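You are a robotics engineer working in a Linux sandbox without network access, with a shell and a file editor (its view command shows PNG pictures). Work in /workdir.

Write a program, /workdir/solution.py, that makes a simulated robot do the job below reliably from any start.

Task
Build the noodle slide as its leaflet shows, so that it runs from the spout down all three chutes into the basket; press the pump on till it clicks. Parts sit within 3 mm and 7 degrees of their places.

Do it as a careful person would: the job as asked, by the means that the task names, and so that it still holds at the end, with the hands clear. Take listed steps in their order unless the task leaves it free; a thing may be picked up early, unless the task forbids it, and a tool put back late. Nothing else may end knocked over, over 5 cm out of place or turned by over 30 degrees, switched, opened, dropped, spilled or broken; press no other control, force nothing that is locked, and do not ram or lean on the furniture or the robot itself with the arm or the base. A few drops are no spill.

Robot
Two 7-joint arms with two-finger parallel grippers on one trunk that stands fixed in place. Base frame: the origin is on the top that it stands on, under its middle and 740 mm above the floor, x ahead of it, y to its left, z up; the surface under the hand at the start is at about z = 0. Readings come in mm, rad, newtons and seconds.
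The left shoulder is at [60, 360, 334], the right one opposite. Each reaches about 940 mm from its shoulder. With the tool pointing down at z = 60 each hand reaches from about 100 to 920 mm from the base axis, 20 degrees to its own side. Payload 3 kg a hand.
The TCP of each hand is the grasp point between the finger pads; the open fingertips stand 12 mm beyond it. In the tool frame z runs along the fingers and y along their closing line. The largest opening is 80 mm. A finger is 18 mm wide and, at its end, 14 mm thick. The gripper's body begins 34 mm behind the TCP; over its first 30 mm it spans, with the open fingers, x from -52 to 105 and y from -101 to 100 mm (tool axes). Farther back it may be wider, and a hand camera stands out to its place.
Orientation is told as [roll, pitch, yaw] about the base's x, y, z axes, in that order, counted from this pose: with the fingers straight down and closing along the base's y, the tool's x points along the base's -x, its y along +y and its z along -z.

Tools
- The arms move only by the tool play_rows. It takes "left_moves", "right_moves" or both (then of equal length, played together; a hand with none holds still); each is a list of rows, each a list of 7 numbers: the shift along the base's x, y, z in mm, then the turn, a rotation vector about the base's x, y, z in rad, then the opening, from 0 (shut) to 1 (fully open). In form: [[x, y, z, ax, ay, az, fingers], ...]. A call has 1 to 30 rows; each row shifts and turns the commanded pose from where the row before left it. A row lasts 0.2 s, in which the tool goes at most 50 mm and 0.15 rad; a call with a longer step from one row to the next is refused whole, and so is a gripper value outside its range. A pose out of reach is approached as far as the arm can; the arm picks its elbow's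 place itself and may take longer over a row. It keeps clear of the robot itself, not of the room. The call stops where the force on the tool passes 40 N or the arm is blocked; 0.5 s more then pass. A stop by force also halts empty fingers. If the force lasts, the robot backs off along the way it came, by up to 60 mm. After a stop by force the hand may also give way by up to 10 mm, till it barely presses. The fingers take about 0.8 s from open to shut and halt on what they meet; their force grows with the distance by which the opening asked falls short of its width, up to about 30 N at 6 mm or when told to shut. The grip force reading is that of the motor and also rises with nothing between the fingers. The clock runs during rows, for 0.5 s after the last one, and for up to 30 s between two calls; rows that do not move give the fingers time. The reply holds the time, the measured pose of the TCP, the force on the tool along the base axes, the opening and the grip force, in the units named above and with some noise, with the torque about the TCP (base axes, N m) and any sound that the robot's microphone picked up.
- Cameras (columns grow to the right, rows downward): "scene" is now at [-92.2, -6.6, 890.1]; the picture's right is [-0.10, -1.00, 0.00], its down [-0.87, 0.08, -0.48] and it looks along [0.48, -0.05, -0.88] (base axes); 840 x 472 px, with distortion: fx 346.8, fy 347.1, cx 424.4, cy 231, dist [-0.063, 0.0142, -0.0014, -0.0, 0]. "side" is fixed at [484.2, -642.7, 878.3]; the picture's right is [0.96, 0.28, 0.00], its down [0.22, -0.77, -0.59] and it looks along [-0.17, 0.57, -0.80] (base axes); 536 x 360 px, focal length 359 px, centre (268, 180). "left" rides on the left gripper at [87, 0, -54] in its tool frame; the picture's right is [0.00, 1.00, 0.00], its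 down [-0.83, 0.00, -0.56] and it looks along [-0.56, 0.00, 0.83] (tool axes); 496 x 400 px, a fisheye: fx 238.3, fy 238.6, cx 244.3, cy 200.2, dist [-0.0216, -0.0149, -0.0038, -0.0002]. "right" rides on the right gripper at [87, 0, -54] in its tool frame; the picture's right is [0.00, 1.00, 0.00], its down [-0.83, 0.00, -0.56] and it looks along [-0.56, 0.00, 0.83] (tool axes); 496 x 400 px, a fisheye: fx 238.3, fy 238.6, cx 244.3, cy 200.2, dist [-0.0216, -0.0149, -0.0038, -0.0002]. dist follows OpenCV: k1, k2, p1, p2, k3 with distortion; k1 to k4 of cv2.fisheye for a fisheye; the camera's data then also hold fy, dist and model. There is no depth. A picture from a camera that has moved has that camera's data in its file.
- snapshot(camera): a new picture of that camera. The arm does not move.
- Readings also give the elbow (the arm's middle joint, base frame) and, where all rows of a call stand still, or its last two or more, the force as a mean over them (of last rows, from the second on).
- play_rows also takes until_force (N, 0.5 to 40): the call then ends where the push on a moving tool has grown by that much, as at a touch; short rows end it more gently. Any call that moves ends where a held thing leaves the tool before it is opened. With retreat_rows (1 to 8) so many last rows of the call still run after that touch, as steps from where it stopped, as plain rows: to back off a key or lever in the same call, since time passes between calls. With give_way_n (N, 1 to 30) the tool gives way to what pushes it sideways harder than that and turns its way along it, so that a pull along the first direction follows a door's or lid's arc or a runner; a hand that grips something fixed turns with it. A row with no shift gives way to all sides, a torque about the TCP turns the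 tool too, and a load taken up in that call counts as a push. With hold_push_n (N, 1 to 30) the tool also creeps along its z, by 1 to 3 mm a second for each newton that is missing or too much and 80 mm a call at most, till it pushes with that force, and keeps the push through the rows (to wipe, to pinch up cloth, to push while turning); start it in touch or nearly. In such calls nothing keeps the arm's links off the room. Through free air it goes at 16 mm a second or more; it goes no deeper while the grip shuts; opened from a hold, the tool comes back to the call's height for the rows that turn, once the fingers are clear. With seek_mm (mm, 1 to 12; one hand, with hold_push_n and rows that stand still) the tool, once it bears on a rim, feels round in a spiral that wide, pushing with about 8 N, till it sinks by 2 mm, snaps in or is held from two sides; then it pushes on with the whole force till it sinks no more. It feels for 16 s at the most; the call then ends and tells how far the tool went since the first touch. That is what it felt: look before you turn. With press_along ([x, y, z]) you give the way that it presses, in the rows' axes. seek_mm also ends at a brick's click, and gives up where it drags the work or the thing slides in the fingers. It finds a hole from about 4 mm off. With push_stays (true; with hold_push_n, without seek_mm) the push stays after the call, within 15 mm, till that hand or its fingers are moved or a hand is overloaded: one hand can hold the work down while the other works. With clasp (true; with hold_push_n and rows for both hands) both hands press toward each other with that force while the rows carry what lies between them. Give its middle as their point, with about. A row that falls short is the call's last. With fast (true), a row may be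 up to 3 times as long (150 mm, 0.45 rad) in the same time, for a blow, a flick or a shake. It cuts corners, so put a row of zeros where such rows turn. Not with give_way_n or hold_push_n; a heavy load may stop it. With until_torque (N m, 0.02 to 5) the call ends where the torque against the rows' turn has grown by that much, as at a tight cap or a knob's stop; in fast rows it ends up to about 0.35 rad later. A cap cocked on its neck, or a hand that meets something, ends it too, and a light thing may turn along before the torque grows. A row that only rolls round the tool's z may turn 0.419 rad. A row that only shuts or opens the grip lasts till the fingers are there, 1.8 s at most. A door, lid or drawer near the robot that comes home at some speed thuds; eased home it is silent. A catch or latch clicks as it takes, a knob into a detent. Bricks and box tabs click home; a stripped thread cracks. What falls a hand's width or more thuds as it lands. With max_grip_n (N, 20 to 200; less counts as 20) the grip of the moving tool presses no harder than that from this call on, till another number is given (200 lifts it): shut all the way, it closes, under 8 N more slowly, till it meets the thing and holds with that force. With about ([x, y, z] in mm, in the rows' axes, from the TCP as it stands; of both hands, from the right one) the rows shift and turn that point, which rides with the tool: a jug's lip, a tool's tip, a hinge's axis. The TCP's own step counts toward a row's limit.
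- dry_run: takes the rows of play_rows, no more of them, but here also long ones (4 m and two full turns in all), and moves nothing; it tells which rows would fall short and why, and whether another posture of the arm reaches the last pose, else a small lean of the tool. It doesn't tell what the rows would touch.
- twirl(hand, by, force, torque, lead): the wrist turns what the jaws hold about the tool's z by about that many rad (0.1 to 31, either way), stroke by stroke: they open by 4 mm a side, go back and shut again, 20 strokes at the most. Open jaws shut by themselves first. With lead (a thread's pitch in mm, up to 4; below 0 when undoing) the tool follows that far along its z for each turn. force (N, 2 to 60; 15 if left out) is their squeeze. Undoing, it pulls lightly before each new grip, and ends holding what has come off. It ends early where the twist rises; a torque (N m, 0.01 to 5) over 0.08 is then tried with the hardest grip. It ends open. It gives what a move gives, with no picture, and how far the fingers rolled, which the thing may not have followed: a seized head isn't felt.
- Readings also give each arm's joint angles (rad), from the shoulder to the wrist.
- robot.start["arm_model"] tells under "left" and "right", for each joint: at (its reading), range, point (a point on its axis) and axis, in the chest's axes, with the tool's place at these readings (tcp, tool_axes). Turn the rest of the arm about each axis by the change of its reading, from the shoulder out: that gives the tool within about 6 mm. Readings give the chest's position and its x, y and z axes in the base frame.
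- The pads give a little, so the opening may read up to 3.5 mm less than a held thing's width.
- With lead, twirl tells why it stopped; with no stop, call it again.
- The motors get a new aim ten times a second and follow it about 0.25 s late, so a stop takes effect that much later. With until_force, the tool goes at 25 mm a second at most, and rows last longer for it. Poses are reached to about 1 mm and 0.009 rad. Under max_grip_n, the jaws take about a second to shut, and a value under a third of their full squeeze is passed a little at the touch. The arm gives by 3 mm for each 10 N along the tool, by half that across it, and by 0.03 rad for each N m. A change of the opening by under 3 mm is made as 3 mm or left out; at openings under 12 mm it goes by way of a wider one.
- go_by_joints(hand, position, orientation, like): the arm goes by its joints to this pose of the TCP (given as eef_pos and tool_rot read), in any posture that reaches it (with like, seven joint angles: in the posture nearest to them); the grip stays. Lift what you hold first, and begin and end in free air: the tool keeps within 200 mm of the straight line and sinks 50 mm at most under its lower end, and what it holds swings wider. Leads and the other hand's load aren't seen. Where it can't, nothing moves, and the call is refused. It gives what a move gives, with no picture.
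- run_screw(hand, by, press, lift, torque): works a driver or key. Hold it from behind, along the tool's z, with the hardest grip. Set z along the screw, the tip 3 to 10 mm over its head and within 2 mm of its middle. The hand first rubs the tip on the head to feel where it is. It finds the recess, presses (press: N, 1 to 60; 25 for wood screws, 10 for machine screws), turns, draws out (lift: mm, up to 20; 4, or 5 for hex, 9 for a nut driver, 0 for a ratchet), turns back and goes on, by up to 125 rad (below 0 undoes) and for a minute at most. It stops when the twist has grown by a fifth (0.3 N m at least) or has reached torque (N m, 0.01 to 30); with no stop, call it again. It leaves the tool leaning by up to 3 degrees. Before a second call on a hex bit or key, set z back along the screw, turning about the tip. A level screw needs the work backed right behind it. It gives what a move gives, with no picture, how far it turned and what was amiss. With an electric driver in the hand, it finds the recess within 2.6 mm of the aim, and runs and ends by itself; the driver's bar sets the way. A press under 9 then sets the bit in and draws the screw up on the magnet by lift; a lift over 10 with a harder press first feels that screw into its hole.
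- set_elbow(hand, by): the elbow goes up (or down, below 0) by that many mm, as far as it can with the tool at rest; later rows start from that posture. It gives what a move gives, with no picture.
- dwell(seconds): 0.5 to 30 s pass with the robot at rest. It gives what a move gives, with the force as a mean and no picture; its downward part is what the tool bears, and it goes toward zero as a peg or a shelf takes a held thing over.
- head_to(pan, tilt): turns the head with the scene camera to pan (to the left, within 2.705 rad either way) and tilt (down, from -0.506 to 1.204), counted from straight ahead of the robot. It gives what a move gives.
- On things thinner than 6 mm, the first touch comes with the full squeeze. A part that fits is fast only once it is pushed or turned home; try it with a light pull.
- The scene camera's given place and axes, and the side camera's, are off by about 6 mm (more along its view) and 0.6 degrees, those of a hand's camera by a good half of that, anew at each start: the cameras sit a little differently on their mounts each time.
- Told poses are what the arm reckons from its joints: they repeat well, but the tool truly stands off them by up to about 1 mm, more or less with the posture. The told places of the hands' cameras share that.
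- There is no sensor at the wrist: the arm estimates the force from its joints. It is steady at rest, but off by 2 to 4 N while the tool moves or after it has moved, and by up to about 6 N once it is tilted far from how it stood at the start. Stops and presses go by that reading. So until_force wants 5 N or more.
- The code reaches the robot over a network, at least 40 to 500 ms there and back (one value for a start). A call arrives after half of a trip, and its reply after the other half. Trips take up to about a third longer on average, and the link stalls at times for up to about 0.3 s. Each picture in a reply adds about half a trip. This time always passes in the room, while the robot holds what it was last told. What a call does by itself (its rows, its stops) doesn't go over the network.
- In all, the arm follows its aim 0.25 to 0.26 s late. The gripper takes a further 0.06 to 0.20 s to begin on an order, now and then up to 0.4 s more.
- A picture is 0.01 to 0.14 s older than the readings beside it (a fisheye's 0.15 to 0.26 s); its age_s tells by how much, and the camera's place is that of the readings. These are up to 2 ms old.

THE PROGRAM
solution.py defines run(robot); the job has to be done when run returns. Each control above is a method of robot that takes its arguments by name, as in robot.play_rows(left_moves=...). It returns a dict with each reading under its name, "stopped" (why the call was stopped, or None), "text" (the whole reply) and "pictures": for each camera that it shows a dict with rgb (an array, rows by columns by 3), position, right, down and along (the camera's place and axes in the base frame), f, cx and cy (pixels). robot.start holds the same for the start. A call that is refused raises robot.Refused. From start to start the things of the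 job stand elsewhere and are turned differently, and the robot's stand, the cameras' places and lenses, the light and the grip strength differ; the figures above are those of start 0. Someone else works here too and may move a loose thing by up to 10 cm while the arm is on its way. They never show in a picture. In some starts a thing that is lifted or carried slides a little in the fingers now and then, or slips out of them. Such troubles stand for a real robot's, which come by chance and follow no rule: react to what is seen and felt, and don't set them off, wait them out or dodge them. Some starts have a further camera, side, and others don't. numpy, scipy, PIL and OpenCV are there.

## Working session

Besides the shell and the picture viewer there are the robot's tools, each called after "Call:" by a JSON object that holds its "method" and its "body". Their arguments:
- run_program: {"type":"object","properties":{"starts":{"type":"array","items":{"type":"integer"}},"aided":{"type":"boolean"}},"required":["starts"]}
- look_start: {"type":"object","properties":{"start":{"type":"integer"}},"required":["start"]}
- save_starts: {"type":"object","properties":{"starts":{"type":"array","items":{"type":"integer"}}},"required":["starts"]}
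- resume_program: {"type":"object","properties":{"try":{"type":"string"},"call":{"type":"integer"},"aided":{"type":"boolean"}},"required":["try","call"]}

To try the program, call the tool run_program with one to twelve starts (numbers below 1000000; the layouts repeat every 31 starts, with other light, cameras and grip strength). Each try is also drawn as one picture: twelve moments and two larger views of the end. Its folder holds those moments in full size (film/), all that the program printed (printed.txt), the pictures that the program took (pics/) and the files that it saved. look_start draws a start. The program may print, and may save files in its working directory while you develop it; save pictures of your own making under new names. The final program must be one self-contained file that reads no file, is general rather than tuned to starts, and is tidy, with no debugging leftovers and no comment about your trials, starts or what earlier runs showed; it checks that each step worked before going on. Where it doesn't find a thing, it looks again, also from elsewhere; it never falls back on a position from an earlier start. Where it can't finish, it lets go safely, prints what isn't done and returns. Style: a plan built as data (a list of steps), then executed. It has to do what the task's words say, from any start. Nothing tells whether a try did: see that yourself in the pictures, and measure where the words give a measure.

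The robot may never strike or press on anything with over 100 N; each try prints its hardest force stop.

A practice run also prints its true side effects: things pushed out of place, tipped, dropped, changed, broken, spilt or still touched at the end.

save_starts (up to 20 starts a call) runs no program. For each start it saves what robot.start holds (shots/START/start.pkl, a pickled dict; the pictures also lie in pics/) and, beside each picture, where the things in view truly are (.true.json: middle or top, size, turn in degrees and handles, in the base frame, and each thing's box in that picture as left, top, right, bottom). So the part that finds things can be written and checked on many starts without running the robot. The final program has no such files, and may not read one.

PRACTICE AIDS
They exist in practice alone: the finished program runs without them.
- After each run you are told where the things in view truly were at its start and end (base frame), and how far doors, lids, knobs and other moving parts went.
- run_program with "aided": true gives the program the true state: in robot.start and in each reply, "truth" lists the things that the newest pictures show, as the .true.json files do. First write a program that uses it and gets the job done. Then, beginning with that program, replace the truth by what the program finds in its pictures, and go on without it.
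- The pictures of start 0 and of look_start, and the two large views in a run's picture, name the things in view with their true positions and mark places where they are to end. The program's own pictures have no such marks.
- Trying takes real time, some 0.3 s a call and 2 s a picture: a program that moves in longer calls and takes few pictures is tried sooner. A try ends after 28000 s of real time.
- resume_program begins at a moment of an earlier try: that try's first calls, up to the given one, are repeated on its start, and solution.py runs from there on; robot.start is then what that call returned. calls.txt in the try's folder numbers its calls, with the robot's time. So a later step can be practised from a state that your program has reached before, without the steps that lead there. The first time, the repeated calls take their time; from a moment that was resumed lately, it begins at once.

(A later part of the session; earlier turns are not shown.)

```bash
cd /workdir && cat src/e_fit.py src/f_find.py src/g_rig.py
```

```text
# ---------------------------------------------------------------------------
# Fitting a shape's edges to pictures
# ---------------------------------------------------------------------------

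CONVINCING = 0.16     # the least likeness at which a thing counts as seen
CERTAIN = 0.24        # and the least at which it needs no second look
GAMMA = 2.2           # blur is even only in linear light
DEBUG = False  #DEV


@dataclass(eq=False)
class Thing:
    kind: "Kind"
    pose: np.ndarray
    views: list = field(default_factory=list)       # pictures that show it where it now is
    clicked: bool = False

    @property
    def middle(self):
        return apply(self.pose, self.kind.mesh.middle)

    @property
    def skin(self):
        return apply(self.pose, self.kind.mesh.skin)


def hidden_by(things, eye, points):
    """Which points lie behind one of the things."""
    distance = np.linalg.norm(points - eye, axis=1)
    rays = (points - eye) / distance[:, None]
    hidden = np.zeros(len(points), bool)
    for thing in things:
        offset, radius = thing.middle - eye, thing.kind.mesh.radius
        along = rays @ offset
        near = (offset @ offset - along ** 2 < radius ** 2) & (along - radius < distance) & ~hidden
        if near.any():
            depth = thing.kind.mesh.depth(apply(inv(thing.pose), eye), rays[near] @ thing.pose[:3, :3])
            hidden[near] = depth < distance[near] - 2.0
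    return hidden


@dataclass
class Edges:
    """A thing's visible edge samples in one view, and where the picture has edges near them."""
    points: np.ndarray
    across: np.ndarray      # px that a sample moves across its edge for a shift of 1 mm
    length: np.ndarray      # px of edge that it stands for
    offset: np.ndarray      # px to the edge in the picture
    merit: np.ndarray


def match_edges(view, thing, others, reach):
    """Looks up to reach px to both sides of each visible edge sample."""
    mesh, pose, eye = thing.kind.mesh, thing.pose, view.eye
    own_eye = apply(inv(pose), eye)
    facing = np.einsum("nkj,nj->nk", mesh.edge_faces, mesh.edge_points - own_eye) < 0
    outline = facing[:, 0] != facing[:, 1]
    index = np.flatnonzero(outline | (facing[:, 0] & mesh.edge_sharp))
    if thing not in view.pads:
        points = apply(pose, mesh.edge_points[index])
        index = index[view.shows(points, view.pixels(points))]
    stride = len(index) // 600 + 1
    index = index[::stride]
    distance = np.linalg.norm(mesh.edge_points[index] - own_eye, axis=1)
    rays = (mesh.edge_points[index] - own_eye) / distance[:, None]
    across = np.cross(rays, mesh.edge_spans[index])
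    length = np.linalg.norm(across, axis=1) * stride * view.focal[0] / distance
    across = unit(across) * np.sign(np.sum(across * mesh.edge_faces[index].sum(axis=1), axis=1))[:, None]
    points = apply(pose, mesh.edge_points[index])
    keep = (mesh.depth(own_eye, unit(rays + across * 1e-4)) > distance - 1.5) & ~hidden_by(others, eye, points)
    if keep.sum() < 8:
        return None
    index, points, distance, length = index[keep], points[keep], distance[keep], length[keep]
    across = across[keep] @ pose[:3, :3].T
    middle = view.pixels(points)
    stroke = view.pixels(points + across * (distance / view.focal[0])[:, None]) - middle
    steps = np.arange(-round(2 * reach) - 5, round(2 * reach) + 6) / 2
    line = middle[:, None] + stroke[:, None] * steps[:, None]
    rgb, match = sample(view.rgb, line), np.zeros(line.shape[:2])
    for colour in np.unique(mesh.edge_colours[index]):
        own = mesh.edge_colours[index] == colour
        match[own] = sample(view.colours[COLOURS[colour]], line[own])
    light = rgb ** GAMMA / 255
    slope = np.linalg.norm(light[:, 5:-3] - light[:, 3:-5], axis=2)
    contrast = np.linalg.norm(rgb[:, 5:-3] - rgb[:, 3:-5], axis=2) / (rgb[:, 4:-4].mean(axis=2) + 40)
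    drop = (match[:, :-8] + match[:, 2:-6] - match[:, 6:-2] - match[:, 8:]) / 2
    merit = contrast / (contrast + 0.15) * (0.6 + 0.6 * drop * outline[index, None])
    peak = (slope[:, 1:-1] >= slope[:, :-2]) & (slope[:, 1:-1] > slope[:, 2:])
    merit = merit[:, 1:-1] * peak
    steps = steps[5:-5]
    best = np.argmax(merit * (1 - 0.5 * (steps / reach) ** 2), axis=1)
    row = np.arange(len(best))
    before, at, after = (slope[row, best + k] for k in range(3))
    offset = steps[best] + np.clip(0.25 * (after - before) / (2 * at - before - after + 1e-6), -0.3, 0.3)
    return Edges(points, across * (view.focal[0] / distance)[:, None], length, offset, merit[row, best])


def stiffness(pose, about, sigmas):
    """Weights that tie a pose to a guess: three sigmas in mm, three in degrees, along the axes of about."""
    lever = np.cross(np.eye(3), place_of(about) - place_of(pose))
    rows = np.block([[np.eye(3), -lever], [np.zeros((3, 3)), np.eye(3)]])
    rows = np.kron(np.eye(2), about[:3, :3].T) @ rows
    rows /= (np.array(sigmas) * np.repeat([1, np.pi / 180], 3))[:, None]
    return rows.T @ rows


def fit(things, views, others=(), reaches=(4, 3, 2, 2), ties=None, mounts=()):
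    """Moves the things (and the camera mounts that are given) till their edges meet those in the views.

    ties maps a thing to a pose that is guessed for it and the stiffness of that guess."""
    size = 6 * (len(things) + len(mounts))
    for reach in reaches:
        rows, offsets, weights = [np.zeros((0, size))], [np.zeros(0)], [np.zeros(0)]
        for view, thing in [(v, t) for v in views for t in (*things, *(v.pads if mounts else ()))]:
            edges = match_edges(view, thing, [t for t in (*things, *others) if t is not thing], reach)
            if edges is None:
                continue
            J = np.zeros((len(edges.points), size))
            if thing in things:
                k = things.index(thing)
                J[:, 6 * k:6 * k + 6] = np.hstack([edges.across, np.cross(edges.points - place_of(thing.pose), edges.across)])
            for k, mount in enumerate(mounts, len(things)):
                if mount is view.mount:
                    axes = view.pose[:3, :3]
                    J[:, 6 * k:6 * k + 6] = -np.hstack([edges.across @ axes, np.cross(edges.points - view.eye, edges.across) @ axes])
            rows.append(J)
            offsets.append(edges.offset)
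            weights.append(edges.merit * edges.length / max(1.0, edges.length.sum() / 250))
        J, offset, weight = np.concatenate(rows), np.concatenate(offsets), np.concatenate(weights)
        tied = np.diag(np.resize([0.05] * 3 + [20.0] * 3, size))
        pull = np.zeros(size)
        guesses = [(thing.pose, *(ties or {}).get(thing, (thing.pose, np.zeros((6, 6))))) for thing in things]
        guesses += [(mount, np.eye(4), stiffness(mount, mount, [2, 2, 5, 0.3, 0.3, 0.3])) for mount in mounts]
        for k, (now, guess, stiff) in enumerate(guesses):
            tied[6 * k:6 * k + 6, 6 * k:6 * k + 6] += stiff
            pull[6 * k:6 * k + 6] = stiff @ step_between(now, guess)
        step = np.zeros(size)
        for tolerance in (0.7 * reach, 0.4 * reach, 0.25 * reach):
            w = weight / (1 + ((offset - J @ step) / tolerance) ** 2)
            step = np.linalg.solve(J.T @ (J * w[:, None]) + tied, J.T @ (w * offset) + pull)
        for k, thing in enumerate(things):
            thing.pose = nudged(thing.pose, step[6 * k:6 * k + 6])
        for k, mount in enumerate(mounts, len(things)):
            mount[:] = mount @ nudged(np.eye(4), step[6 * k:6 * k + 6])


def fit_near(kind, guess, views, others, reaches, sigmas, about=None):
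    """A thing of the kind, fitted while tied to a guessed pose by sigmas along the axes of about (or its own)."""
    thing = Thing(kind, guess)
    fit([thing], views, others, reaches, {thing: (guess, stiffness(guess, guess if about is None else about, sigmas))})
    return thing


def edge_support(thing, views, others=()):
    """How well the pictures bear out the thing's edges, from 0 to about 0.7."""
    found = [e for e in (match_edges(v, thing, others, 2) for v in views) if e is not None]
    if not found:
        return 0.0
    return (sum(np.sum(e.length * e.merit / (1 + (e.offset / 0.7) ** 2)) for e in found)
            / sum(e.length.sum() for e in found))


# ---------------------------------------------------------------------------
# Finding things: colour proposes poses, edges decide
# ---------------------------------------------------------------------------

def colour_vote(views, colour, points, known):
    """The share of the views in which each point has the colour, leaving out what known things account for."""
    total, count = np.zeros(len(points)), np.full(len(points), 0.3)
    for view in views:
        free = np.ones(view.rgb.shape[:2], np.float32)
        for skin in (thing.skin for thing in known if thing.kind.colour == colour):
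            outline = view.pixels(skin)
            outline = outline[view.shows(skin, outline)]
            if len(outline):
                cv2.fillConvexPoly(free, cv2.convexHull(np.int32(outline.round())), 0)
        pixels = view.pixels(points)
        shown = view.shows(points, pixels) * sample(free, pixels)
        total += sample(view.colours[colour], pixels) * shown
        count += shown
    return total / count


@functools.cache
def templates(kind):
    """The kind at rest in many ways: the cell size, and for each way a pose, cells on it and cells beside it."""
    mesh, found = kind.mesh, []
    cell = max(5.0, mesh.radius / 20)
    for roll, pitch in kind.attitudes:
        turns = 1 if kind.round_body and pitch % 180 == 0 else 16 if mesh.radius < 60 else 36
        for yaw in kind.yaws or np.arange(turns) * 360 / turns:
            pose = turn(Z, yaw) @ turn(Y, pitch) @ turn(X, roll) @ shift(-mesh.middle)
            pose = shift(0, 0, BASIN_FLOOR - apply(pose, mesh.corners)[:, 2].min()) @ pose
            skin = apply(pose, mesh.skin)
            on = np.unique(np.round(skin[skin[:, 2] < kind.band] / cell).astype(int), axis=0)
            half = np.abs(on[:, :2]).max() + 3
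            footprint = np.zeros((2 * half + 1,) * 2, bool)
            footprint[on[:, 0] + half, on[:, 1] + half] = True
            away = ndimage.distance_transform_edt(~ndimage.binary_fill_holes(footprint))
            ring = np.argwhere((away > 0.9) & (away < 2.3)) - half
            spread = np.arange(120)
            beside = np.column_stack([ring[spread * len(ring) // 120], on[spread * 7919 % len(on), 2]])
            found.append((pose, on[spread * len(on) // 120], beside))
    return cell, *(np.array(column) for column in zip(*found))


@functools.cache
def square_ends(kind):
    """A round part's socket and peg, which alone tell how it is turned."""
    sheets = [("any", socket())] + [("any", peg(kind.top))] * bool(kind.top)
    return Kind("ends", "any", Mesh(*sheets, spacing=1.5))


def nearest_views(views, point, count):
    seen = [v for v in views if v.shows(point, v.pixels(point))]
    return sorted(seen, key=lambda v: np.linalg.norm(v.eye - point) / v.focal[0])[:count]


def colour_share(thing, colour, patch, views, others):
    """How much of the colour the views have on a patch of the thing, and on how many samples they show the patch."""
    own = patch[::len(patch) // 60 + 1]
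    points, total, count = apply(thing.pose, own), 0.0, 0
    for view in views:
        pixels, eye = view.pixels(points), apply(inv(thing.pose), view.eye)
        shown = view.shows(points, pixels) & ~hidden_by(others, view.eye, points)
        shown &= thing.kind.mesh.depth(eye, unit(own - eye)) > np.linalg.norm(own - eye, axis=1) - 12
        total += sample(view.colours[colour], pixels)[shown].sum()
        count += shown.sum()
    return total, count


def likeness(thing, views, others, leniency=1.0):
    """How well edges and colours bear out the thing; 0 where it is not in view. Leniency makes up for weak colours."""
    shares = [colour_share(thing, colour, patch, views, others) for colour, patch in thing.kind.mesh.patches if colour != "any"]
    body = ramp(shares[0][0] / (shares[0][1] + 4), 0.08, 0.35)
    fills = [ramp(total / count, -0.25, 0.3) for total, count in shares if count > 5]
    return edge_support(thing, views, others) * min(1.0, leniency * body * np.mean(fills or 0))


def overlaps(thing, other):
    """Whether much of the thing would lie in the other, or under the leaflet."""
    axes = 2 if other.kind is LEAFLET else 3
    return np.mean(cKDTree(other.skin[:, :axes]).query(thing.skin[::3, :axes], distance_upper_bound=5)[0] < 5) > 0.3


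def upright_tie(thing, z, give):
    """Ties a thing to standing straight at a height, within so many mm."""
    guess = upright(*place_of(thing.pose)[:2], z, yaw_of(thing.pose))
    return {thing: (guess, stiffness(thing.pose, guess, [100, 100, give, 0.05, 0.05, 100]))}


def best_fit(kind, guesses, views, others, reaches):
    """The guessed pose that fits best once it is refined, as (likeness, thing)."""
    tried = []
    for pose in guesses:
        thing = Thing(kind, pose)
        fit([thing], views, others, reaches, None if kind in PARTS else upright_tie(thing, 0, 0.05))
        tried.append((likeness(thing, views, others), thing))
    return max(tried, key=lambda entry: entry[0])


def settle_peg(thing, views, others):
    """Turns a round part about its axis to where its peg and socket fit the views best. Tells how well they do."""
    ends, angles = square_ends(thing.kind), np.arange(0, 90, 5)
    support = [edge_support(Thing(ends, thing.pose @ turn(Z, a)), views, [thing, *others]) for a in angles]
    smooth = ndimage.gaussian_filter1d(support, 0.8, mode="wrap")
    if smooth.max() > 0.08:
        thing.pose = thing.pose @ turn(Z, wrap(angles[smooth.argmax()], 90))
    return smooth.max()


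def colour_volume(views, colour, known, grid):
    """The colour's vote on a grid of points, worked out only where a coarse look finds some."""
    coarse = grid[1::3, 1::3, ::2]
    rough = colour_vote(views, colour, coarse.reshape(-1, 3), known).reshape(coarse.shape[:3])
    likely = cv2.resize(np.uint8(ndimage.maximum_filter(rough.max(axis=2), 3) > 0.2), grid.shape[1::-1]) > 0
    vote = np.zeros(grid.shape[:3], np.float32)
    vote[likely] = colour_vote(views, colour, grid[likely].reshape(-1, 3), known).reshape(-1, grid.shape[2])
    for thing in known:
        cells = np.round((thing.skin - grid[0, 0, 0]) / (grid[1, 1, 1] - grid[0, 0, 0])).astype(int)
        vote[tuple(cells[((cells >= 0) & (cells < vote.shape)).all(axis=1)].T)] = -1
        if thing.kind is LEAFLET:
            vote[cKDTree(thing.skin[:, :2]).query(grid[:, :, 0, :2], distance_upper_bound=15)[0] < 15] = -1
    vote[ndimage.minimum_filter(vote, 3) < 0] = 0
    return vote


def proposals(kind, views, known, low, high, lift):
    """Places between two corners, up to lift above the table, and how well each template fits the colours there."""
    cell, _, on, beside = templates(kind)
    margin, height, lifts = np.abs(beside[..., :2]).max(), on[..., 2].max() + 1, int(lift / cell) + 1
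    xs, ys = (np.arange(a - margin * cell, b + (margin + 1) * cell, cell) for a, b in zip(low, high))
    grid = np.stack(np.meshgrid(xs, ys, np.arange(height + lifts - 1) * cell, indexing="ij"), axis=-1)
    vote = colour_volume(views, kind.colour, known, grid)
    strongest = np.lib.stride_tricks.sliding_window_view(vote, height, axis=2).max(axis=3)
    spots = np.argwhere(strongest[margin:-margin, margin:-margin, ::2] > (0.4 if kind in PARTS else -1))
    spots = spots * [1, 1, 2] + [margin, margin, 0]
    strides = np.array(vote.strides) // vote.itemsize
    index, flat = (spots @ strides)[:, None], vote.ravel()
    scores = [flat[index + a].mean(axis=1) - flat[index + b].mean(axis=1) for a, b in zip(on @ strides, beside @ strides)]
    return grid[tuple(spots.T)], np.array(scores)


def levelled(thing):
    """The pose, turned about the thing's middle till its axis is upright or level, whichever is nearer."""
    tilt, axis = tilt_of(thing.pose), np.cross(thing.pose[:3, 2], Z)
    return shift(thing.middle) @ turn(axis, wrap(tilt, 90)) @ shift(-thing.middle) @ thing.pose


def best_rival(thing, views, others, reaches):
    """The thing or one of its look-alike poses, whichever fits best, as (likeness, thing)."""
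    kind, tried = thing.kind, []
    steepest = max(tilt_of(pose) for pose in templates(kind)[1]) + 15
    for pose in [thing.pose] + [levelled(thing)] * kind.round_body:
        for rival in [pose] + [pose @ move for move in kind.rivals if tilt_of(pose @ move) < steepest]:
            _, seen = best_fit(kind, [rival], views, others, reaches)
            if kind.keyed:
                settle_peg(seen, views, others)
            tried.append(best_fit(kind, [seen.pose], views, others, (2, 2)))
    return max(tried, key=lambda entry: entry[0])


def find(kind, views, known, low, high, wanted, lift=0.0):
    """Up to so many things of a kind, other than the known ones, as (likeness, thing), best first."""
    cell, poses = templates(kind)[:2]
    places, scores = proposals(kind, views, known, low, high, lift)
    found = []
    for _ in range(wanted + 7):
        if scores.max(initial=0) < 0.12 or sum(score > CERTAIN for score, _ in found) == wanted:
            break
        near = np.linalg.norm(places - places[scores.max(axis=0).argmax()], axis=1) < 12 + kind.mesh.radius / 5
        local = np.where(near, scores, 0)
        guesses = [shift(places[local[k].argmax()]) @ poses[k] for k in np.argsort(-local.max(axis=1))[:14]]
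        scores[:, near] = 0
        close = nearest_views(views, apply(guesses[0], kind.mesh.middle), 7)
        others = known + [thing for _, thing in found]
        _, thing = best_fit(kind, guesses, close, others, (1.4 * cell, cell, 3))
        score, thing = best_rival(thing, close, others, (cell, 4, 3))
        DEBUG and print('   ',kind.name,round(local.max(),2),round(score,2),thing.middle.round(),len(close))  #DEV
        if score > CONVINCING and len(close) >= min(2, len(views)) and not any(overlaps(thing, other) for other in others):
            thing.views = close
            found.append((score, thing))
            scores[:, cKDTree(thing.skin[:, :2]).query(places[:, :2])[0] < 8] = 0
    return sorted(found, key=lambda entry: -entry[0])[:wanted]


# ---------------------------------------------------------------------------
# The robot's controls
# ---------------------------------------------------------------------------

SIDE = {"left": 1, "right": -1}
OTHER = {"left": "right", "right": "left"}


class Trouble(Exception):
    """Something did not go as planned."""


class Unsure(Trouble):
    """The part is still held, but not as planned. Nothing else can have changed."""


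class Rig:
    """The robot, in terms of poses and views."""

    def __init__(self, robot):
        self.robot, self.state = robot, dict(robot.start)
        self.arms = {hand: Arm(robot.start, hand) for hand in SIDE}
        self.mounts = {camera: np.eye(4) for camera in ("scene", *SIDE)}
        self.asked = dict.fromkeys(SIDE, MAX_OPENING)
        self.last_moved = "left"
        self.sounds = []

    def call(self, control, **arguments):
        try:
            reply = getattr(self.robot, control)(**arguments)
        except self.robot.Refused as refusal:
            raise Trouble(f"{control} was refused: {refusal}") from None
        if control != "snapshot":
            self.state.update(reply)
        if "heard" in reply:
            self.sounds.append(str(reply["heard"]))
        return reply

    def tool(self, hand):
        pose = shift(self.state[f"{hand}_eef_pos"])
        pose[:3, :3] = Rotation.from_euler("xyz", self.state[f"{hand}_tool_rot"]).as_matrix()
        return pose @ FINGERS_DOWN

    def posture(self, hand):
        return np.array(self.state[f"{hand}_joint angles"])

    def width(self, hand):
        return self.state[f"{hand}_grip_width"]

    def force(self, hand):  #DEV
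        return np.array(self.state[f"{hand}_wrist_force"])  #DEV
  #DEV
    def rows(self, hand, poses):
        fingers = min(1.0, self.asked[hand] / MAX_OPENING)
        return [[*step_between(a, b).tolist(), fingers] for a, b in zip([self.tool(hand), *poses], poses)]

    def play(self, hand, poses, **options):
        """Goes through the poses, one to a row. Returns the last reply."""
        rows, self.last_moved = self.rows(hand, poses), hand
        for first in range(0, len(rows), 30):
            reply = self.call("play_rows", **{f"{hand}_moves": rows[first:first + 30]}, **options)
            if reply["stopped"]:
                break
        return reply

    def slide(self, hand, goal, mm=30.0, **options):
        """Goes straight to a pose, by so many mm a row. Returns why it stopped short, or None."""
        return self.play(hand, poses_between(self.tool(hand), goal, mm, mm / 300) + [goal], **options)["stopped"]

    def settle(self, hand, goal):
        """Goes to a pose close by, and corrects what it misses it by."""
        for _ in range(4):
            self.play(hand, [goal, goal])
            distance, angle = gap_between(self.tool(hand), goal)
            if distance < 0.6 and angle < 0.4:
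                break

    def fingers(self, hand, opening):
        if opening != self.asked[hand]:
            self.asked[hand] = opening
            self.play(hand, [self.tool(hand)] * 2)

    def jump(self, hand, goal, posture):
        """Goes by the joints to a pose and posture. Tells whether the robot found a way."""
        angles = Rotation.from_matrix((goal @ FINGERS_DOWN)[:3, :3]).as_euler("xyz")
        try:
            return not self.call("go_by_joints", hand=hand, position=place_of(goal).tolist(), orientation=angles.tolist(),
                                 like=posture.tolist())["stopped"]
        except Trouble:
            return False

    def look(self, camera):
        picture = self.call("snapshot", camera=camera)["pictures"][camera]
        hands, balls = [], [[[0, 0, 10, 60]]]       # the foot of the head's stand, and then the arms
        for hand, arm in self.arms.items():
            balls.append([[arm.shoulder[0] - back, arm.shoulder[1], 0, 88] for back in (0, 50, 100)])
            boxes = hand_boxes(self.width(hand))
            hands.append((self.tool(hand), np.delete(boxes, CAMERA_BOXES, axis=0) if hand == camera else boxes))
            seen = arm.ball_link < (4 if hand == camera else 7)
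            balls.append(np.column_stack([arm.balls(self.posture(hand))[0], arm.ball_radius])[seen])
        told, pads = frame(picture["right"], picture["along"], picture["position"]), []
        if camera in SIDE:
            told = self.tool(camera) @ CAMERA_ON_TOOL
            pads = [Thing(PAD, self.tool(camera) @ turn(Z, a) @ shift(0, self.width(camera) / 2, 0)) for a in (0, 180)]
        return View(picture, told, self.mounts[camera], hands, np.concatenate(balls), pads)
```

```bash
cd /workdir && cat src/h_room.py src/i_plan.py
```

```text
# ---------------------------------------------------------------------------
# Free space, and paths through it
# ---------------------------------------------------------------------------

FLOOR = 9.0             # just above the boards that the parts lie on
HIGH = 400.0            # a hand at this height is well above everything
TIGHT, ROOMY = 1.5, 16.0
HEAD_STAND = np.concatenate([thinned(cylinder(55, z, z + 1).reshape(-1, 3), 5) for z in range(0, 900, 15)])


@dataclass(eq=False)
class Stance:
    """An arm's hand, its pose, joint angles and opening, and the points of what it holds (in the tool frame)."""
    hand: str
    tool: np.ndarray
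    q: np.ndarray
    opening: float = MAX_OPENING
    load: np.ndarray = field(default_factory=lambda: np.zeros((0, 3)))


class Room:
    """What one arm has to keep clear of: the things, the table, the other arm, and all beyond the workplace."""

    def __init__(self, rig, hand, things, other, bounds, floor):
        self.hand, self.arm, self.bounds, self.floor = hand, rig.arms[hand], bounds, floor
        self.middle = np.array([420, bounds[:, 1].mean() + 100 * SIDE[hand]])
        far_arm = rig.arms[other.hand]
        self.far_balls, self.far_berth = far_arm.balls(other.q)[0], far_arm.berth
        far_hand = apply(other.tool, np.concatenate([hand_skin(round(other.opening)), other.load]))
        cloud = Cloud(np.concatenate([HEAD_STAND, far_hand, *(thing.skin for thing in things)]))
        self.tree, self.hand_gap = cloud.tree, cloud.gap
        self.near = self.arm.ball_link <= 1

    def link_gap(self, q, tools, opening, shy=0.0):
        """The least gap of the links to anything, and of the hand to the links, over many postures.

        The hand's gap to the other arm's shoulder, which the robot guards more widely, counts as less by shy."""
        balls, radii = self.arm.balls(q), self.arm.ball_radius
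        moving = self.arm.ball_link > 1
        centres, sizes = balls[:, moving], radii[moving]
        gaps = [(self.tree.query(centres, distance_upper_bound=100)[0] - sizes).min(),
                (centres[..., 2] - sizes).min() - self.floor,
                (centres[..., :2] - sizes[:, None] - self.bounds[0]).min(),
                (self.bounds[1] - centres[..., :2] - sizes[:, None]).min(),
                (np.linalg.norm(centres[:, :, None] - self.far_balls, axis=3) - sizes[:, None] - self.far_berth).min()]
        berth = np.concatenate([self.arm.berth[self.near], self.far_berth + shy * self.near])
        for tool, own in zip(tools, balls):
            others = apply(inv(tool), np.concatenate([own[self.near], self.far_balls]))
            gaps.append((box_distances(others, hand_boxes(opening)) - berth).min())
        return min(gaps)

    def is_clear(self, stance, tools, margin):
        """Whether the hand and its load keep a margin at all these poses."""
        corners = box_corners(hand_boxes(stance.opening))
        for tool in tools:
            extent, load = apply(tool, corners), apply(tool, stance.load)
            if (min(extent[:, 2].min(), load[:, 2].min(initial=np.inf)) < self.floor + margin
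                    or (extent[:, :2] < self.bounds[0]).any() or (extent[:, :2] > self.bounds[1]).any()
                    or self.hand_gap(tool, stance.opening) < margin
                    or self.tree.query(load, distance_upper_bound=margin)[0].min(initial=np.inf) < margin):
                return False
        return True

    def postures(self, tool, opening, like=None, margin=10):
        """Good joint angles for a tool pose, best first, as (cost, angles)."""
        (options,), (reached,) = self.arm.postures(tool)
        found = []
        for q in options[reached]:
            cost = 12 * max(0.0, 0.27 - self.arm.slack(q)) + 0.7 * abs(q[2]) + 0.3 * abs(q[4]) + 2 * max(0.0, 1.8 - q[3])
            if self.arm.slack(q) > 0.06 and (gap := self.link_gap(q, [tool], opening, 1.5 * margin)) > margin:
                found.append((cost + max(0.0, 10 - gap) + (0 if like is None else 0.3 * np.abs(q - like).sum()), q))
        return sorted(found, key=lambda entry: entry[0])

    def ascent(self, stance, height):
        """Up to a height, if need be slanting inwards or off the shoulder: the poses and the angles at the top, or None."""
        rise, here = max(0.0, height - stance.tool[2, 3]), place_of(stance.tool)[:2]
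        inwards, outwards = self.middle - here, unit(here - self.arm.shoulder[:2])
        slants = itertools.product((0.3 * inwards, 70 * outwards, 0.6 * inwards, 140 * outwards), (0.4 * rise, 0))
        for aside, straight in ((np.zeros(2), rise), *slants):
            corner, top = raised(stance.tool, straight), shift(*aside, rise) @ stance.tool
            first, second = evenly([stance.tool, corner]), evenly([corner, top]) if aside.any() else []
            postures = self.arm.follow(stance.q, first + second)
            if (postures is not None and self.link_gap(postures, first + second, stance.opening) > 0
                    and self.is_clear(stance, first, TIGHT) and self.is_clear(stance, second[1:], ROOMY / 2)):
                return first + second, postures[-1]
        return None

    def path(self, start, goal, q):
        """Up, across and down to a tool pose: the poses on the way and the stance at the end, or None."""
        end = Stance(start.hand, goal, q, start.opening, start.load)
        for lift in (0, 30, 70, 120, 180, 250):
            height = min(start.tool[2, 3], goal[2, 3]) + lift
            rising = self.ascent(start, height)
            sinking = rising and self.ascent(end, height)
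            if not sinking:
                continue
            up, over = rising[0][-1], sinking[0][-1]
            arc = self.arm.tools(np.linspace(rising[1], sinking[1], 8))
            arc = [nudged(pose, step_between(arc[0], up) * (1 - t) + step_between(arc[-1], over) * t)
                   for pose, t in zip(arc, np.linspace(0, 1, 8))]
            across = evenly(arc)
            near = [min(gap_between(pose, tool)[0] for tool in (start.tool, goal)) < 15 for pose in across]
            if all(self.is_clear(start, [pose], TIGHT if close else ROOMY) for pose, close in zip(across, near)):
                poses = rising[0] + across + sinking[0][-2::-1] + [goal]
                postures = self.arm.follow(start.q, poses)
                if postures is not None and self.link_gap(postures[::2], poses[::2], start.opening) > 0:
                    return poses, Stance(start.hand, goal, postures[-1], start.opening, start.load)
        return None


def raised(pose, height):
    return shift(0, 0, height) @ pose


def backed(tool, distance):
    return tool @ shift(0, 0, -distance)


def evenly(poses, mm=35.0, rad=0.12):
    """Poses a row apart along the line through the given ones."""
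    steps = [step_between(a, b) for a, b in zip(poses, poses[1:])]
    rows = np.cumsum([0] + [max(np.linalg.norm(s[:3]) / mm, np.linalg.norm(s[3:]) / rad, 1e-6) for s in steps])
    places = np.interp(np.linspace(0, rows[-1], int(rows[-1]) + 2)[1:-1], rows, np.arange(len(poses)))
    return [nudged(poses[int(t)], steps[int(t)] * (t % 1)) for t in places] + [poses[-1]]


# ---------------------------------------------------------------------------
# Choosing grasps, hand-overs and ways
# ---------------------------------------------------------------------------

STAND_OFF = 70.0        # the hand looks at a part from this far before it takes it and after it has left it
LIFT = 55.0
HOVER = PEG_LENGTH + 24.0


@dataclass(eq=False)
class Grasp:
    tool: np.ndarray        # in the part's frame
    width: float
    opening: float          # of the fingers as they come and go
    cost: float = 0.0

    @property
    def lean(self):
        return tilt_of(self.tool @ FINGERS_DOWN)


@dataclass
class Pick:
    hand: str
    grasp: Grasp
    q: np.ndarray           # at the stand-off
    lifted: Stance = None
    cost: float = 0.0


@dataclass
class HandOver:
    meeting: np.ndarray     # the part's pose
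    giver_q: np.ndarray
    taker: Pick


@dataclass
class Delivery:
    seat: np.ndarray
    q: np.ndarray           # at the hover
    cost: float


@dataclass(frozen=True)
class Effort:
    """How far the planner goes to find a way."""
    fine: bool              # more grasps, with less room to spare
    lean: float             # degrees by which the hand may lean as it sets the part down
    hand_overs: int


EFFORTS = (Effort(False, 55, 0), Effort(False, 55, 1), Effort(True, 55, 0), Effort(True, 55, 1),
           Effort(True, 100, 0), Effort(True, 100, 1))
ASIDE = (Effort(False, 55, 0), Effort(True, 65, 0))     # for setting a part down on the way


def grasps_of(kind, pose, fine):
    """The grasps of a part, with some closing level however it lies."""
    level = np.degrees(np.arctan2(pose[2, 1], pose[2, 0])) if tilt_of(pose) > 8 else 0.0
    stride, leeway, found = (0.5, 8.0, []) if fine else (1.0, 14.0, [])
    for grip in (grip for grip in kind.grips if fine or grip.cost < AWKWARD):
        bearings = level + np.arange(0, 360, 15 * stride) if grip.all_round else [0]
        pitches = np.interp(np.arange(0, len(grip.pitches) - 0.9, stride), range(len(grip.pitches)), grip.pitches)
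        flips = (0,) if grip.all_round and np.allclose(grip.pose[:2, 2:], 0) else (0, 180)
        for pitch, flip in itertools.product(np.unique(wrap(np.append(pitches, -pitches))), flips):
            tool = grip.pose @ turn(Y, pitch) @ turn(Z, flip) @ FINGERS_DOWN @ shift(0, 0, -PAD_MIDDLE)
            found += [Grasp(turn(Z, b) @ tool, grip.width, grip.width + leeway, grip.cost) for b in bearings]
    return found


@functools.cache
def all_grasps(kind, fine):
    return [grasp for grasp in grasps_of(kind, np.eye(4), fine) if grasp.cost < AWKWARD]


def kept_still(kind, grasp, before, after):
    """The grasp, turned back by as much as a round part is newly seen to be turned about its axis."""
    back = turn(Z, -yaw_of(inv(before) @ after) if kind.round_body else 0)
    return replace(grasp, tool=back @ grasp.tool)


def load_of(kind, grasp):
    return apply(inv(grasp.tool), thinned(kind.mesh.skin, 5))


@functools.cache
def cloud_of(kind):
    return Cloud(kind.mesh.skin)


def fits_round(kind, grasp):
    """Whether the fingers can come down on the part and shut without meeting it elsewhere."""
    gap = cloud_of(kind).gap
    return (gap(grasp.tool, grasp.width + 4) > 0.3
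            and all(gap(backed(grasp.tool, d), grasp.opening) > 1.5 for d in (0, 15, 30)))


def depth_in_floor(kind, pose, grasp):
    """By how much the open hand would be too low for what the part rests on."""
    ground = np.clip(apply(pose, kind.mesh.corners)[:, 2].min(), 0, FLOOR)
    heights = apply(pose @ grasp.tool, box_corners(hand_boxes(grasp.opening)))[:, 2]
    return max(0.0, ground + 2 - heights.min(), FLOOR + 2 - heights[:8 * len(PALM_BOXES)].min())


class Planner:
    """Finds how a part can get from a pose to one of some seats. With a goal, these are stops on the way there."""

    def __init__(self, shop, part, pose, seats, goal=()):
        self.shop, self.part, self.kind, self.pose, self.seats, self.goal = shop, part, part.kind, pose, seats, goal
        self.rooms = {hand: shop.room(hand, without=part, other=shop.resting(OTHER[hand])) for hand in SIDE}
        self.picks, self.seatings = functools.cache(self._picks), functools.cache(self._seatings)
        self.dead_ends = {}

    def leads_on(self, seat):
        if self.goal and id(seat) not in self.dead_ends:
            onward = Planner(self.shop, self.part, seat, self.goal)
            self.dead_ends[id(seat)] = not any(onward.best_pick(effort) for effort in EFFORTS[:2])
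        return not self.dead_ends.get(id(seat))

    def has_failed(self, pose):
        return any(mm < 4 and angle < 12 for mm, angle in (gap_between(pose, bad) for bad in self.shop.failed))

    def pick_by(self, hand, grasp, margin):
        """How a hand gets to a grasp of the part and lifts it, or None."""
        room, tool, opening = self.rooms[hand], self.pose @ grasp.tool, grasp.opening
        coming = [backed(tool, d) for d in (15, 30, 50, STAND_OFF)]
        going = [raised(tool, z) for z in (20, 40, LIFT)]
        gap = room.hand_gap(tool, opening)
        if (gap < 2 or self.has_failed(tool) or not fits_round(self.kind, grasp)
                or any(room.hand_gap(t, opening) < 2 for t in coming + going)):
            return None
        for strain, q in room.postures(tool, opening, margin=margin):
            before, after = room.arm.follow(q, coming), room.arm.follow(q, going)
            if before is not None and after is not None and room.link_gap(before, coming, opening) > 0:
                lifted = Stance(hand, going[-1], after[-1], grasp.width, load_of(self.kind, grasp))
                across = max(0.0, -SIDE[hand] * tool[1, 3] - 180) / 30
                return Pick(hand, grasp, before[-1], lifted, grasp.cost + strain + across + max(0.0, 12 - gap) / 3)
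        return None

    def _picks(self, hand, fine):
        """Ways for a hand to take the part where it lies."""
        options = []
        for grasp in grasps_of(self.kind, self.pose, fine):
            tool = self.pose @ grasp.tool
            tilt, slant = tilt_of(tool @ FINGERS_DOWN), np.degrees(np.arcsin(min(1.0, abs(tool[2, 1]))))
            short = depth_in_floor(self.kind, self.pose, grasp) / -tool[2, 2] if tilt < 62 else np.inf
            if short < 5:
                cost = grasp.cost + tilt / 15 + slant / 20 + short / 3 + (grasp.lean / 15 if grasp.lean < 55 else 0)
                options.append(replace(grasp, tool=backed(grasp.tool, short), cost=cost))
        picks = (self.pick_by(hand, grasp, 0 if fine else 10) for grasp in sorted(options, key=lambda g: g.cost))
        return list(itertools.islice(filter(None, picks), 150 if fine else 60))

    def can_get_to(self, pick):
        stand_off = backed(self.pose @ pick.grasp.tool, STAND_OFF)
        return self.rooms[pick.hand].ascent(Stance(pick.hand, stand_off, pick.q, pick.grasp.opening), HIGH) is not None

    def _seatings(self, hand, grasp, lean):
        """The seats at which this hand can set the part down and let go, leaning by so many degrees at most."""
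        room, opening, found = self.rooms[hand], grasp.opening, []
        for seat in self.seats:
            tool = seat @ grasp.tool
            if tilt_of(tool @ FINGERS_DOWN) > lean:
                continue
            going = [backed(tool, d) for d in (25, 50, STAND_OFF)]
            gap = min(room.hand_gap(t, opening) for t in (tool, raised(tool, 20), raised(tool, HOVER), *going))
            if gap < 3 or depth_in_floor(self.kind, seat, grasp) > 2:
                continue
            for strain, q in room.postures(tool, opening)[:1]:
                before, after = room.arm.follow(q, [raised(tool, HOVER)]), room.arm.follow(q, going)
                if before is not None and after is not None and room.link_gap(after, going, opening) > 0:
                    found.append(Delivery(seat, before[-1], strain + max(0.0, 14 - gap) / 3))
        return found

    def delivery(self, stance, grasp, effort):
        """How the holding hand gets the part to a seat, or None."""
        room = self.rooms[stance.hand]
        options = [replace(option, cost=option.cost + 0.25 * np.abs(option.q - stance.q).max())
                   for option in self.seatings(stance.hand, grasp, effort.lean) if not self.dead_ends.get(id(option.seat))]
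        for option in sorted(options, key=lambda option: option.cost)[:6]:
            tool = option.seat @ grasp.tool
            way = room.path(stance, raised(tool, HOVER), option.q)
            if way and room.arm.follow(way[1].q, [tool, backed(tool, STAND_OFF)]) is not None and self.leads_on(option.seat):
                return option
        return None

    def takers(self, giver, grasp, effort):
        """Grasps by which the other hand can take the part from this one, best first."""
        holding = Cloud(apply(grasp.tool, hand_skin(round(grasp.width))))
        leaving = Cloud(np.concatenate([apply(backed(grasp.tool, d), hand_skin(round(grasp.opening))) for d in (0, 25)]))
        last, options, found = effort.hand_overs == 1, [], []
        for other in all_grasps(self.kind, effort.fine):
            apart = np.degrees(np.arccos(np.clip(other.tool[:3, 2] @ grasp.tool[:3, 2], -1, 1)))
            if apart > 65 and not (last and other.lean > effort.lean - 8):
                options.append((other.cost + last * other.lean / 8 + max(0, 100 - apart) / 20, other))
        for cost, other in sorted(options, key=lambda entry: entry[0]):
            gap = leaving.gap(other.tool, other.width)
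            for d in (0, 20, 45) if gap > 3 else ():
                gap = min(gap, holding.gap(backed(other.tool, d), other.opening))
            if gap > 3 and fits_round(self.kind, other):
                onward = [option.cost for option in self.seatings(OTHER[giver], other, effort.lean)] if last else [0]
                if onward:
                    found.append((cost + max(0.0, 10 - gap) / 2 + min(onward), other))
            if len(found) == 8:
                break
        return [other for _, other in sorted(found, key=lambda entry: entry[0])]

    def meetings(self, giver, grasp, other):
        """Poses of the part at which both hands can hold it, best first, with both arms' angles."""
        arms, side = self.shop.rig.arms, SIDE[giver]
        ahead, back = grasp.tool[:3, 2], other.tool[:3, 2]
        middle = np.clip(self.shop.middle, -100, 100)
        ups = [-back, -back - ahead / 2, -back - ahead]
        if np.linalg.norm(back + ahead) < 0.5:
            ups = [sign * np.cross(grasp.tool[:3, 1], ahead) for sign in (1, -1)]
        poses = []
        for up, swing in itertools.product(ups, (0, -30, 30, -60, 60)):
            turned = turn(Z, swing - 90 * side) @ inv(frame(ahead - back, up, place_of(grasp.tool)))
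            poses += [shift(x, middle + y * side, z) @ turned
                      for x, y, z in itertools.product((300, 400), (-170, 0, 170), (230, 330))]
        poses = np.array(poses)
        costs, angles = poses[:, 2, 3] / 200, []
        for hand, tool in ((giver, grasp.tool), (OTHER[giver], other.tool)):
            q, reached = arms[hand].postures(poses @ tool, (0.0, -0.8, 0.8))
            strain = 12 * np.maximum(0, 0.45 - arms[hand].slack(q)) + 0.5 * np.abs(q[..., 2])
            strain[~reached] = np.inf
            costs = costs + strain.min(axis=1)
            angles.append(q[np.arange(len(q)), strain.argmin(axis=1)])
        return [(poses[k], angles[0][k], angles[1][k]) for k in np.argsort(costs)[:60] if costs[k] < 7]

    def roomy_meetings(self, stance, grasp, other):
        """Those meetings that are well clear of all else, and that the taker can get to."""
        giver, taker = stance.hand, OTHER[stance.hand]
        for meeting, giver_q, taker_q in self.meetings(giver, grasp, other):
            giving = replace(stance, tool=meeting @ grasp.tool, q=giver_q)
            taking = Stance(taker, meeting @ other.tool, taker_q, other.width, load_of(self.kind, other))
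            if self.has_failed(meeting) or not all(self.rooms[s.hand].is_clear(s, [s.tool], FAR - 1) for s in (giving, taking)):
                continue
            room = self.shop.room(taker, without=self.part, other=giving)
            coming = room.arm.follow(taker_q, [backed(taking.tool, d) for d in (35, STAND_OFF)])
            if coming is not None and room.link_gap(taker_q, [taking.tool], other.width) > 15:
                waiting = Stance(taker, backed(taking.tool, STAND_OFF), coming[-1], other.opening)
                if room.ascent(waiting, HIGH):
                    yield HandOver(meeting, giver_q, Pick(taker, other, coming[-1], taking))

    def hand_over(self, stance, grasp, effort):
        """How the holding hand passes the part on, so that it gets to a seat, or None."""
        room, rest = self.rooms[stance.hand], replace(effort, hand_overs=effort.hand_overs - 1)
        for other in self.takers(stance.hand, grasp, effort)[:3]:
            for plan in itertools.islice(self.roomy_meetings(stance, grasp, other), 5):
                giving = plan.meeting @ grasp.tool
                way = room.path(stance, giving, plan.giver_q)
                if (way and room.arm.follow(way[1].q, [backed(giving, d) for d in (35, STAND_OFF)]) is not None
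                        and self.onward(plan.taker.lifted, other, [rest])):
                    return plan
        return None

    def onward(self, stance, grasp, efforts=EFFORTS):
        """What the holding hand is to do next: a delivery, a hand-over or None."""
        plans = ((self.hand_over if effort.hand_overs else self.delivery)(stance, grasp, effort) for effort in efforts)
        return next(filter(None, plans), None)

    def best_pick(self, effort):
        """The best way to take the part that leads on to a seat, or None."""
        picks = sorted((pick for hand in SIDE for pick in self.picks(hand, effort.fine)), key=lambda pick: pick.cost)
        if effort.hand_overs:
            picks = itertools.islice(filter(self.can_get_to, picks), 30 // effort.hand_overs ** 2)
            return next((pick for pick in picks if self.hand_over(pick.lifted, pick.grasp, effort)), None)
        least, best = np.inf, None
        for pick in picks:
            found = pick.cost < least - 0.5 and self.delivery(pick.lifted, pick.grasp, effort)
            if found and pick.cost + found.cost < least and self.can_get_to(pick):
                least, best = pick.cost + found.cost, pick
        return best
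```

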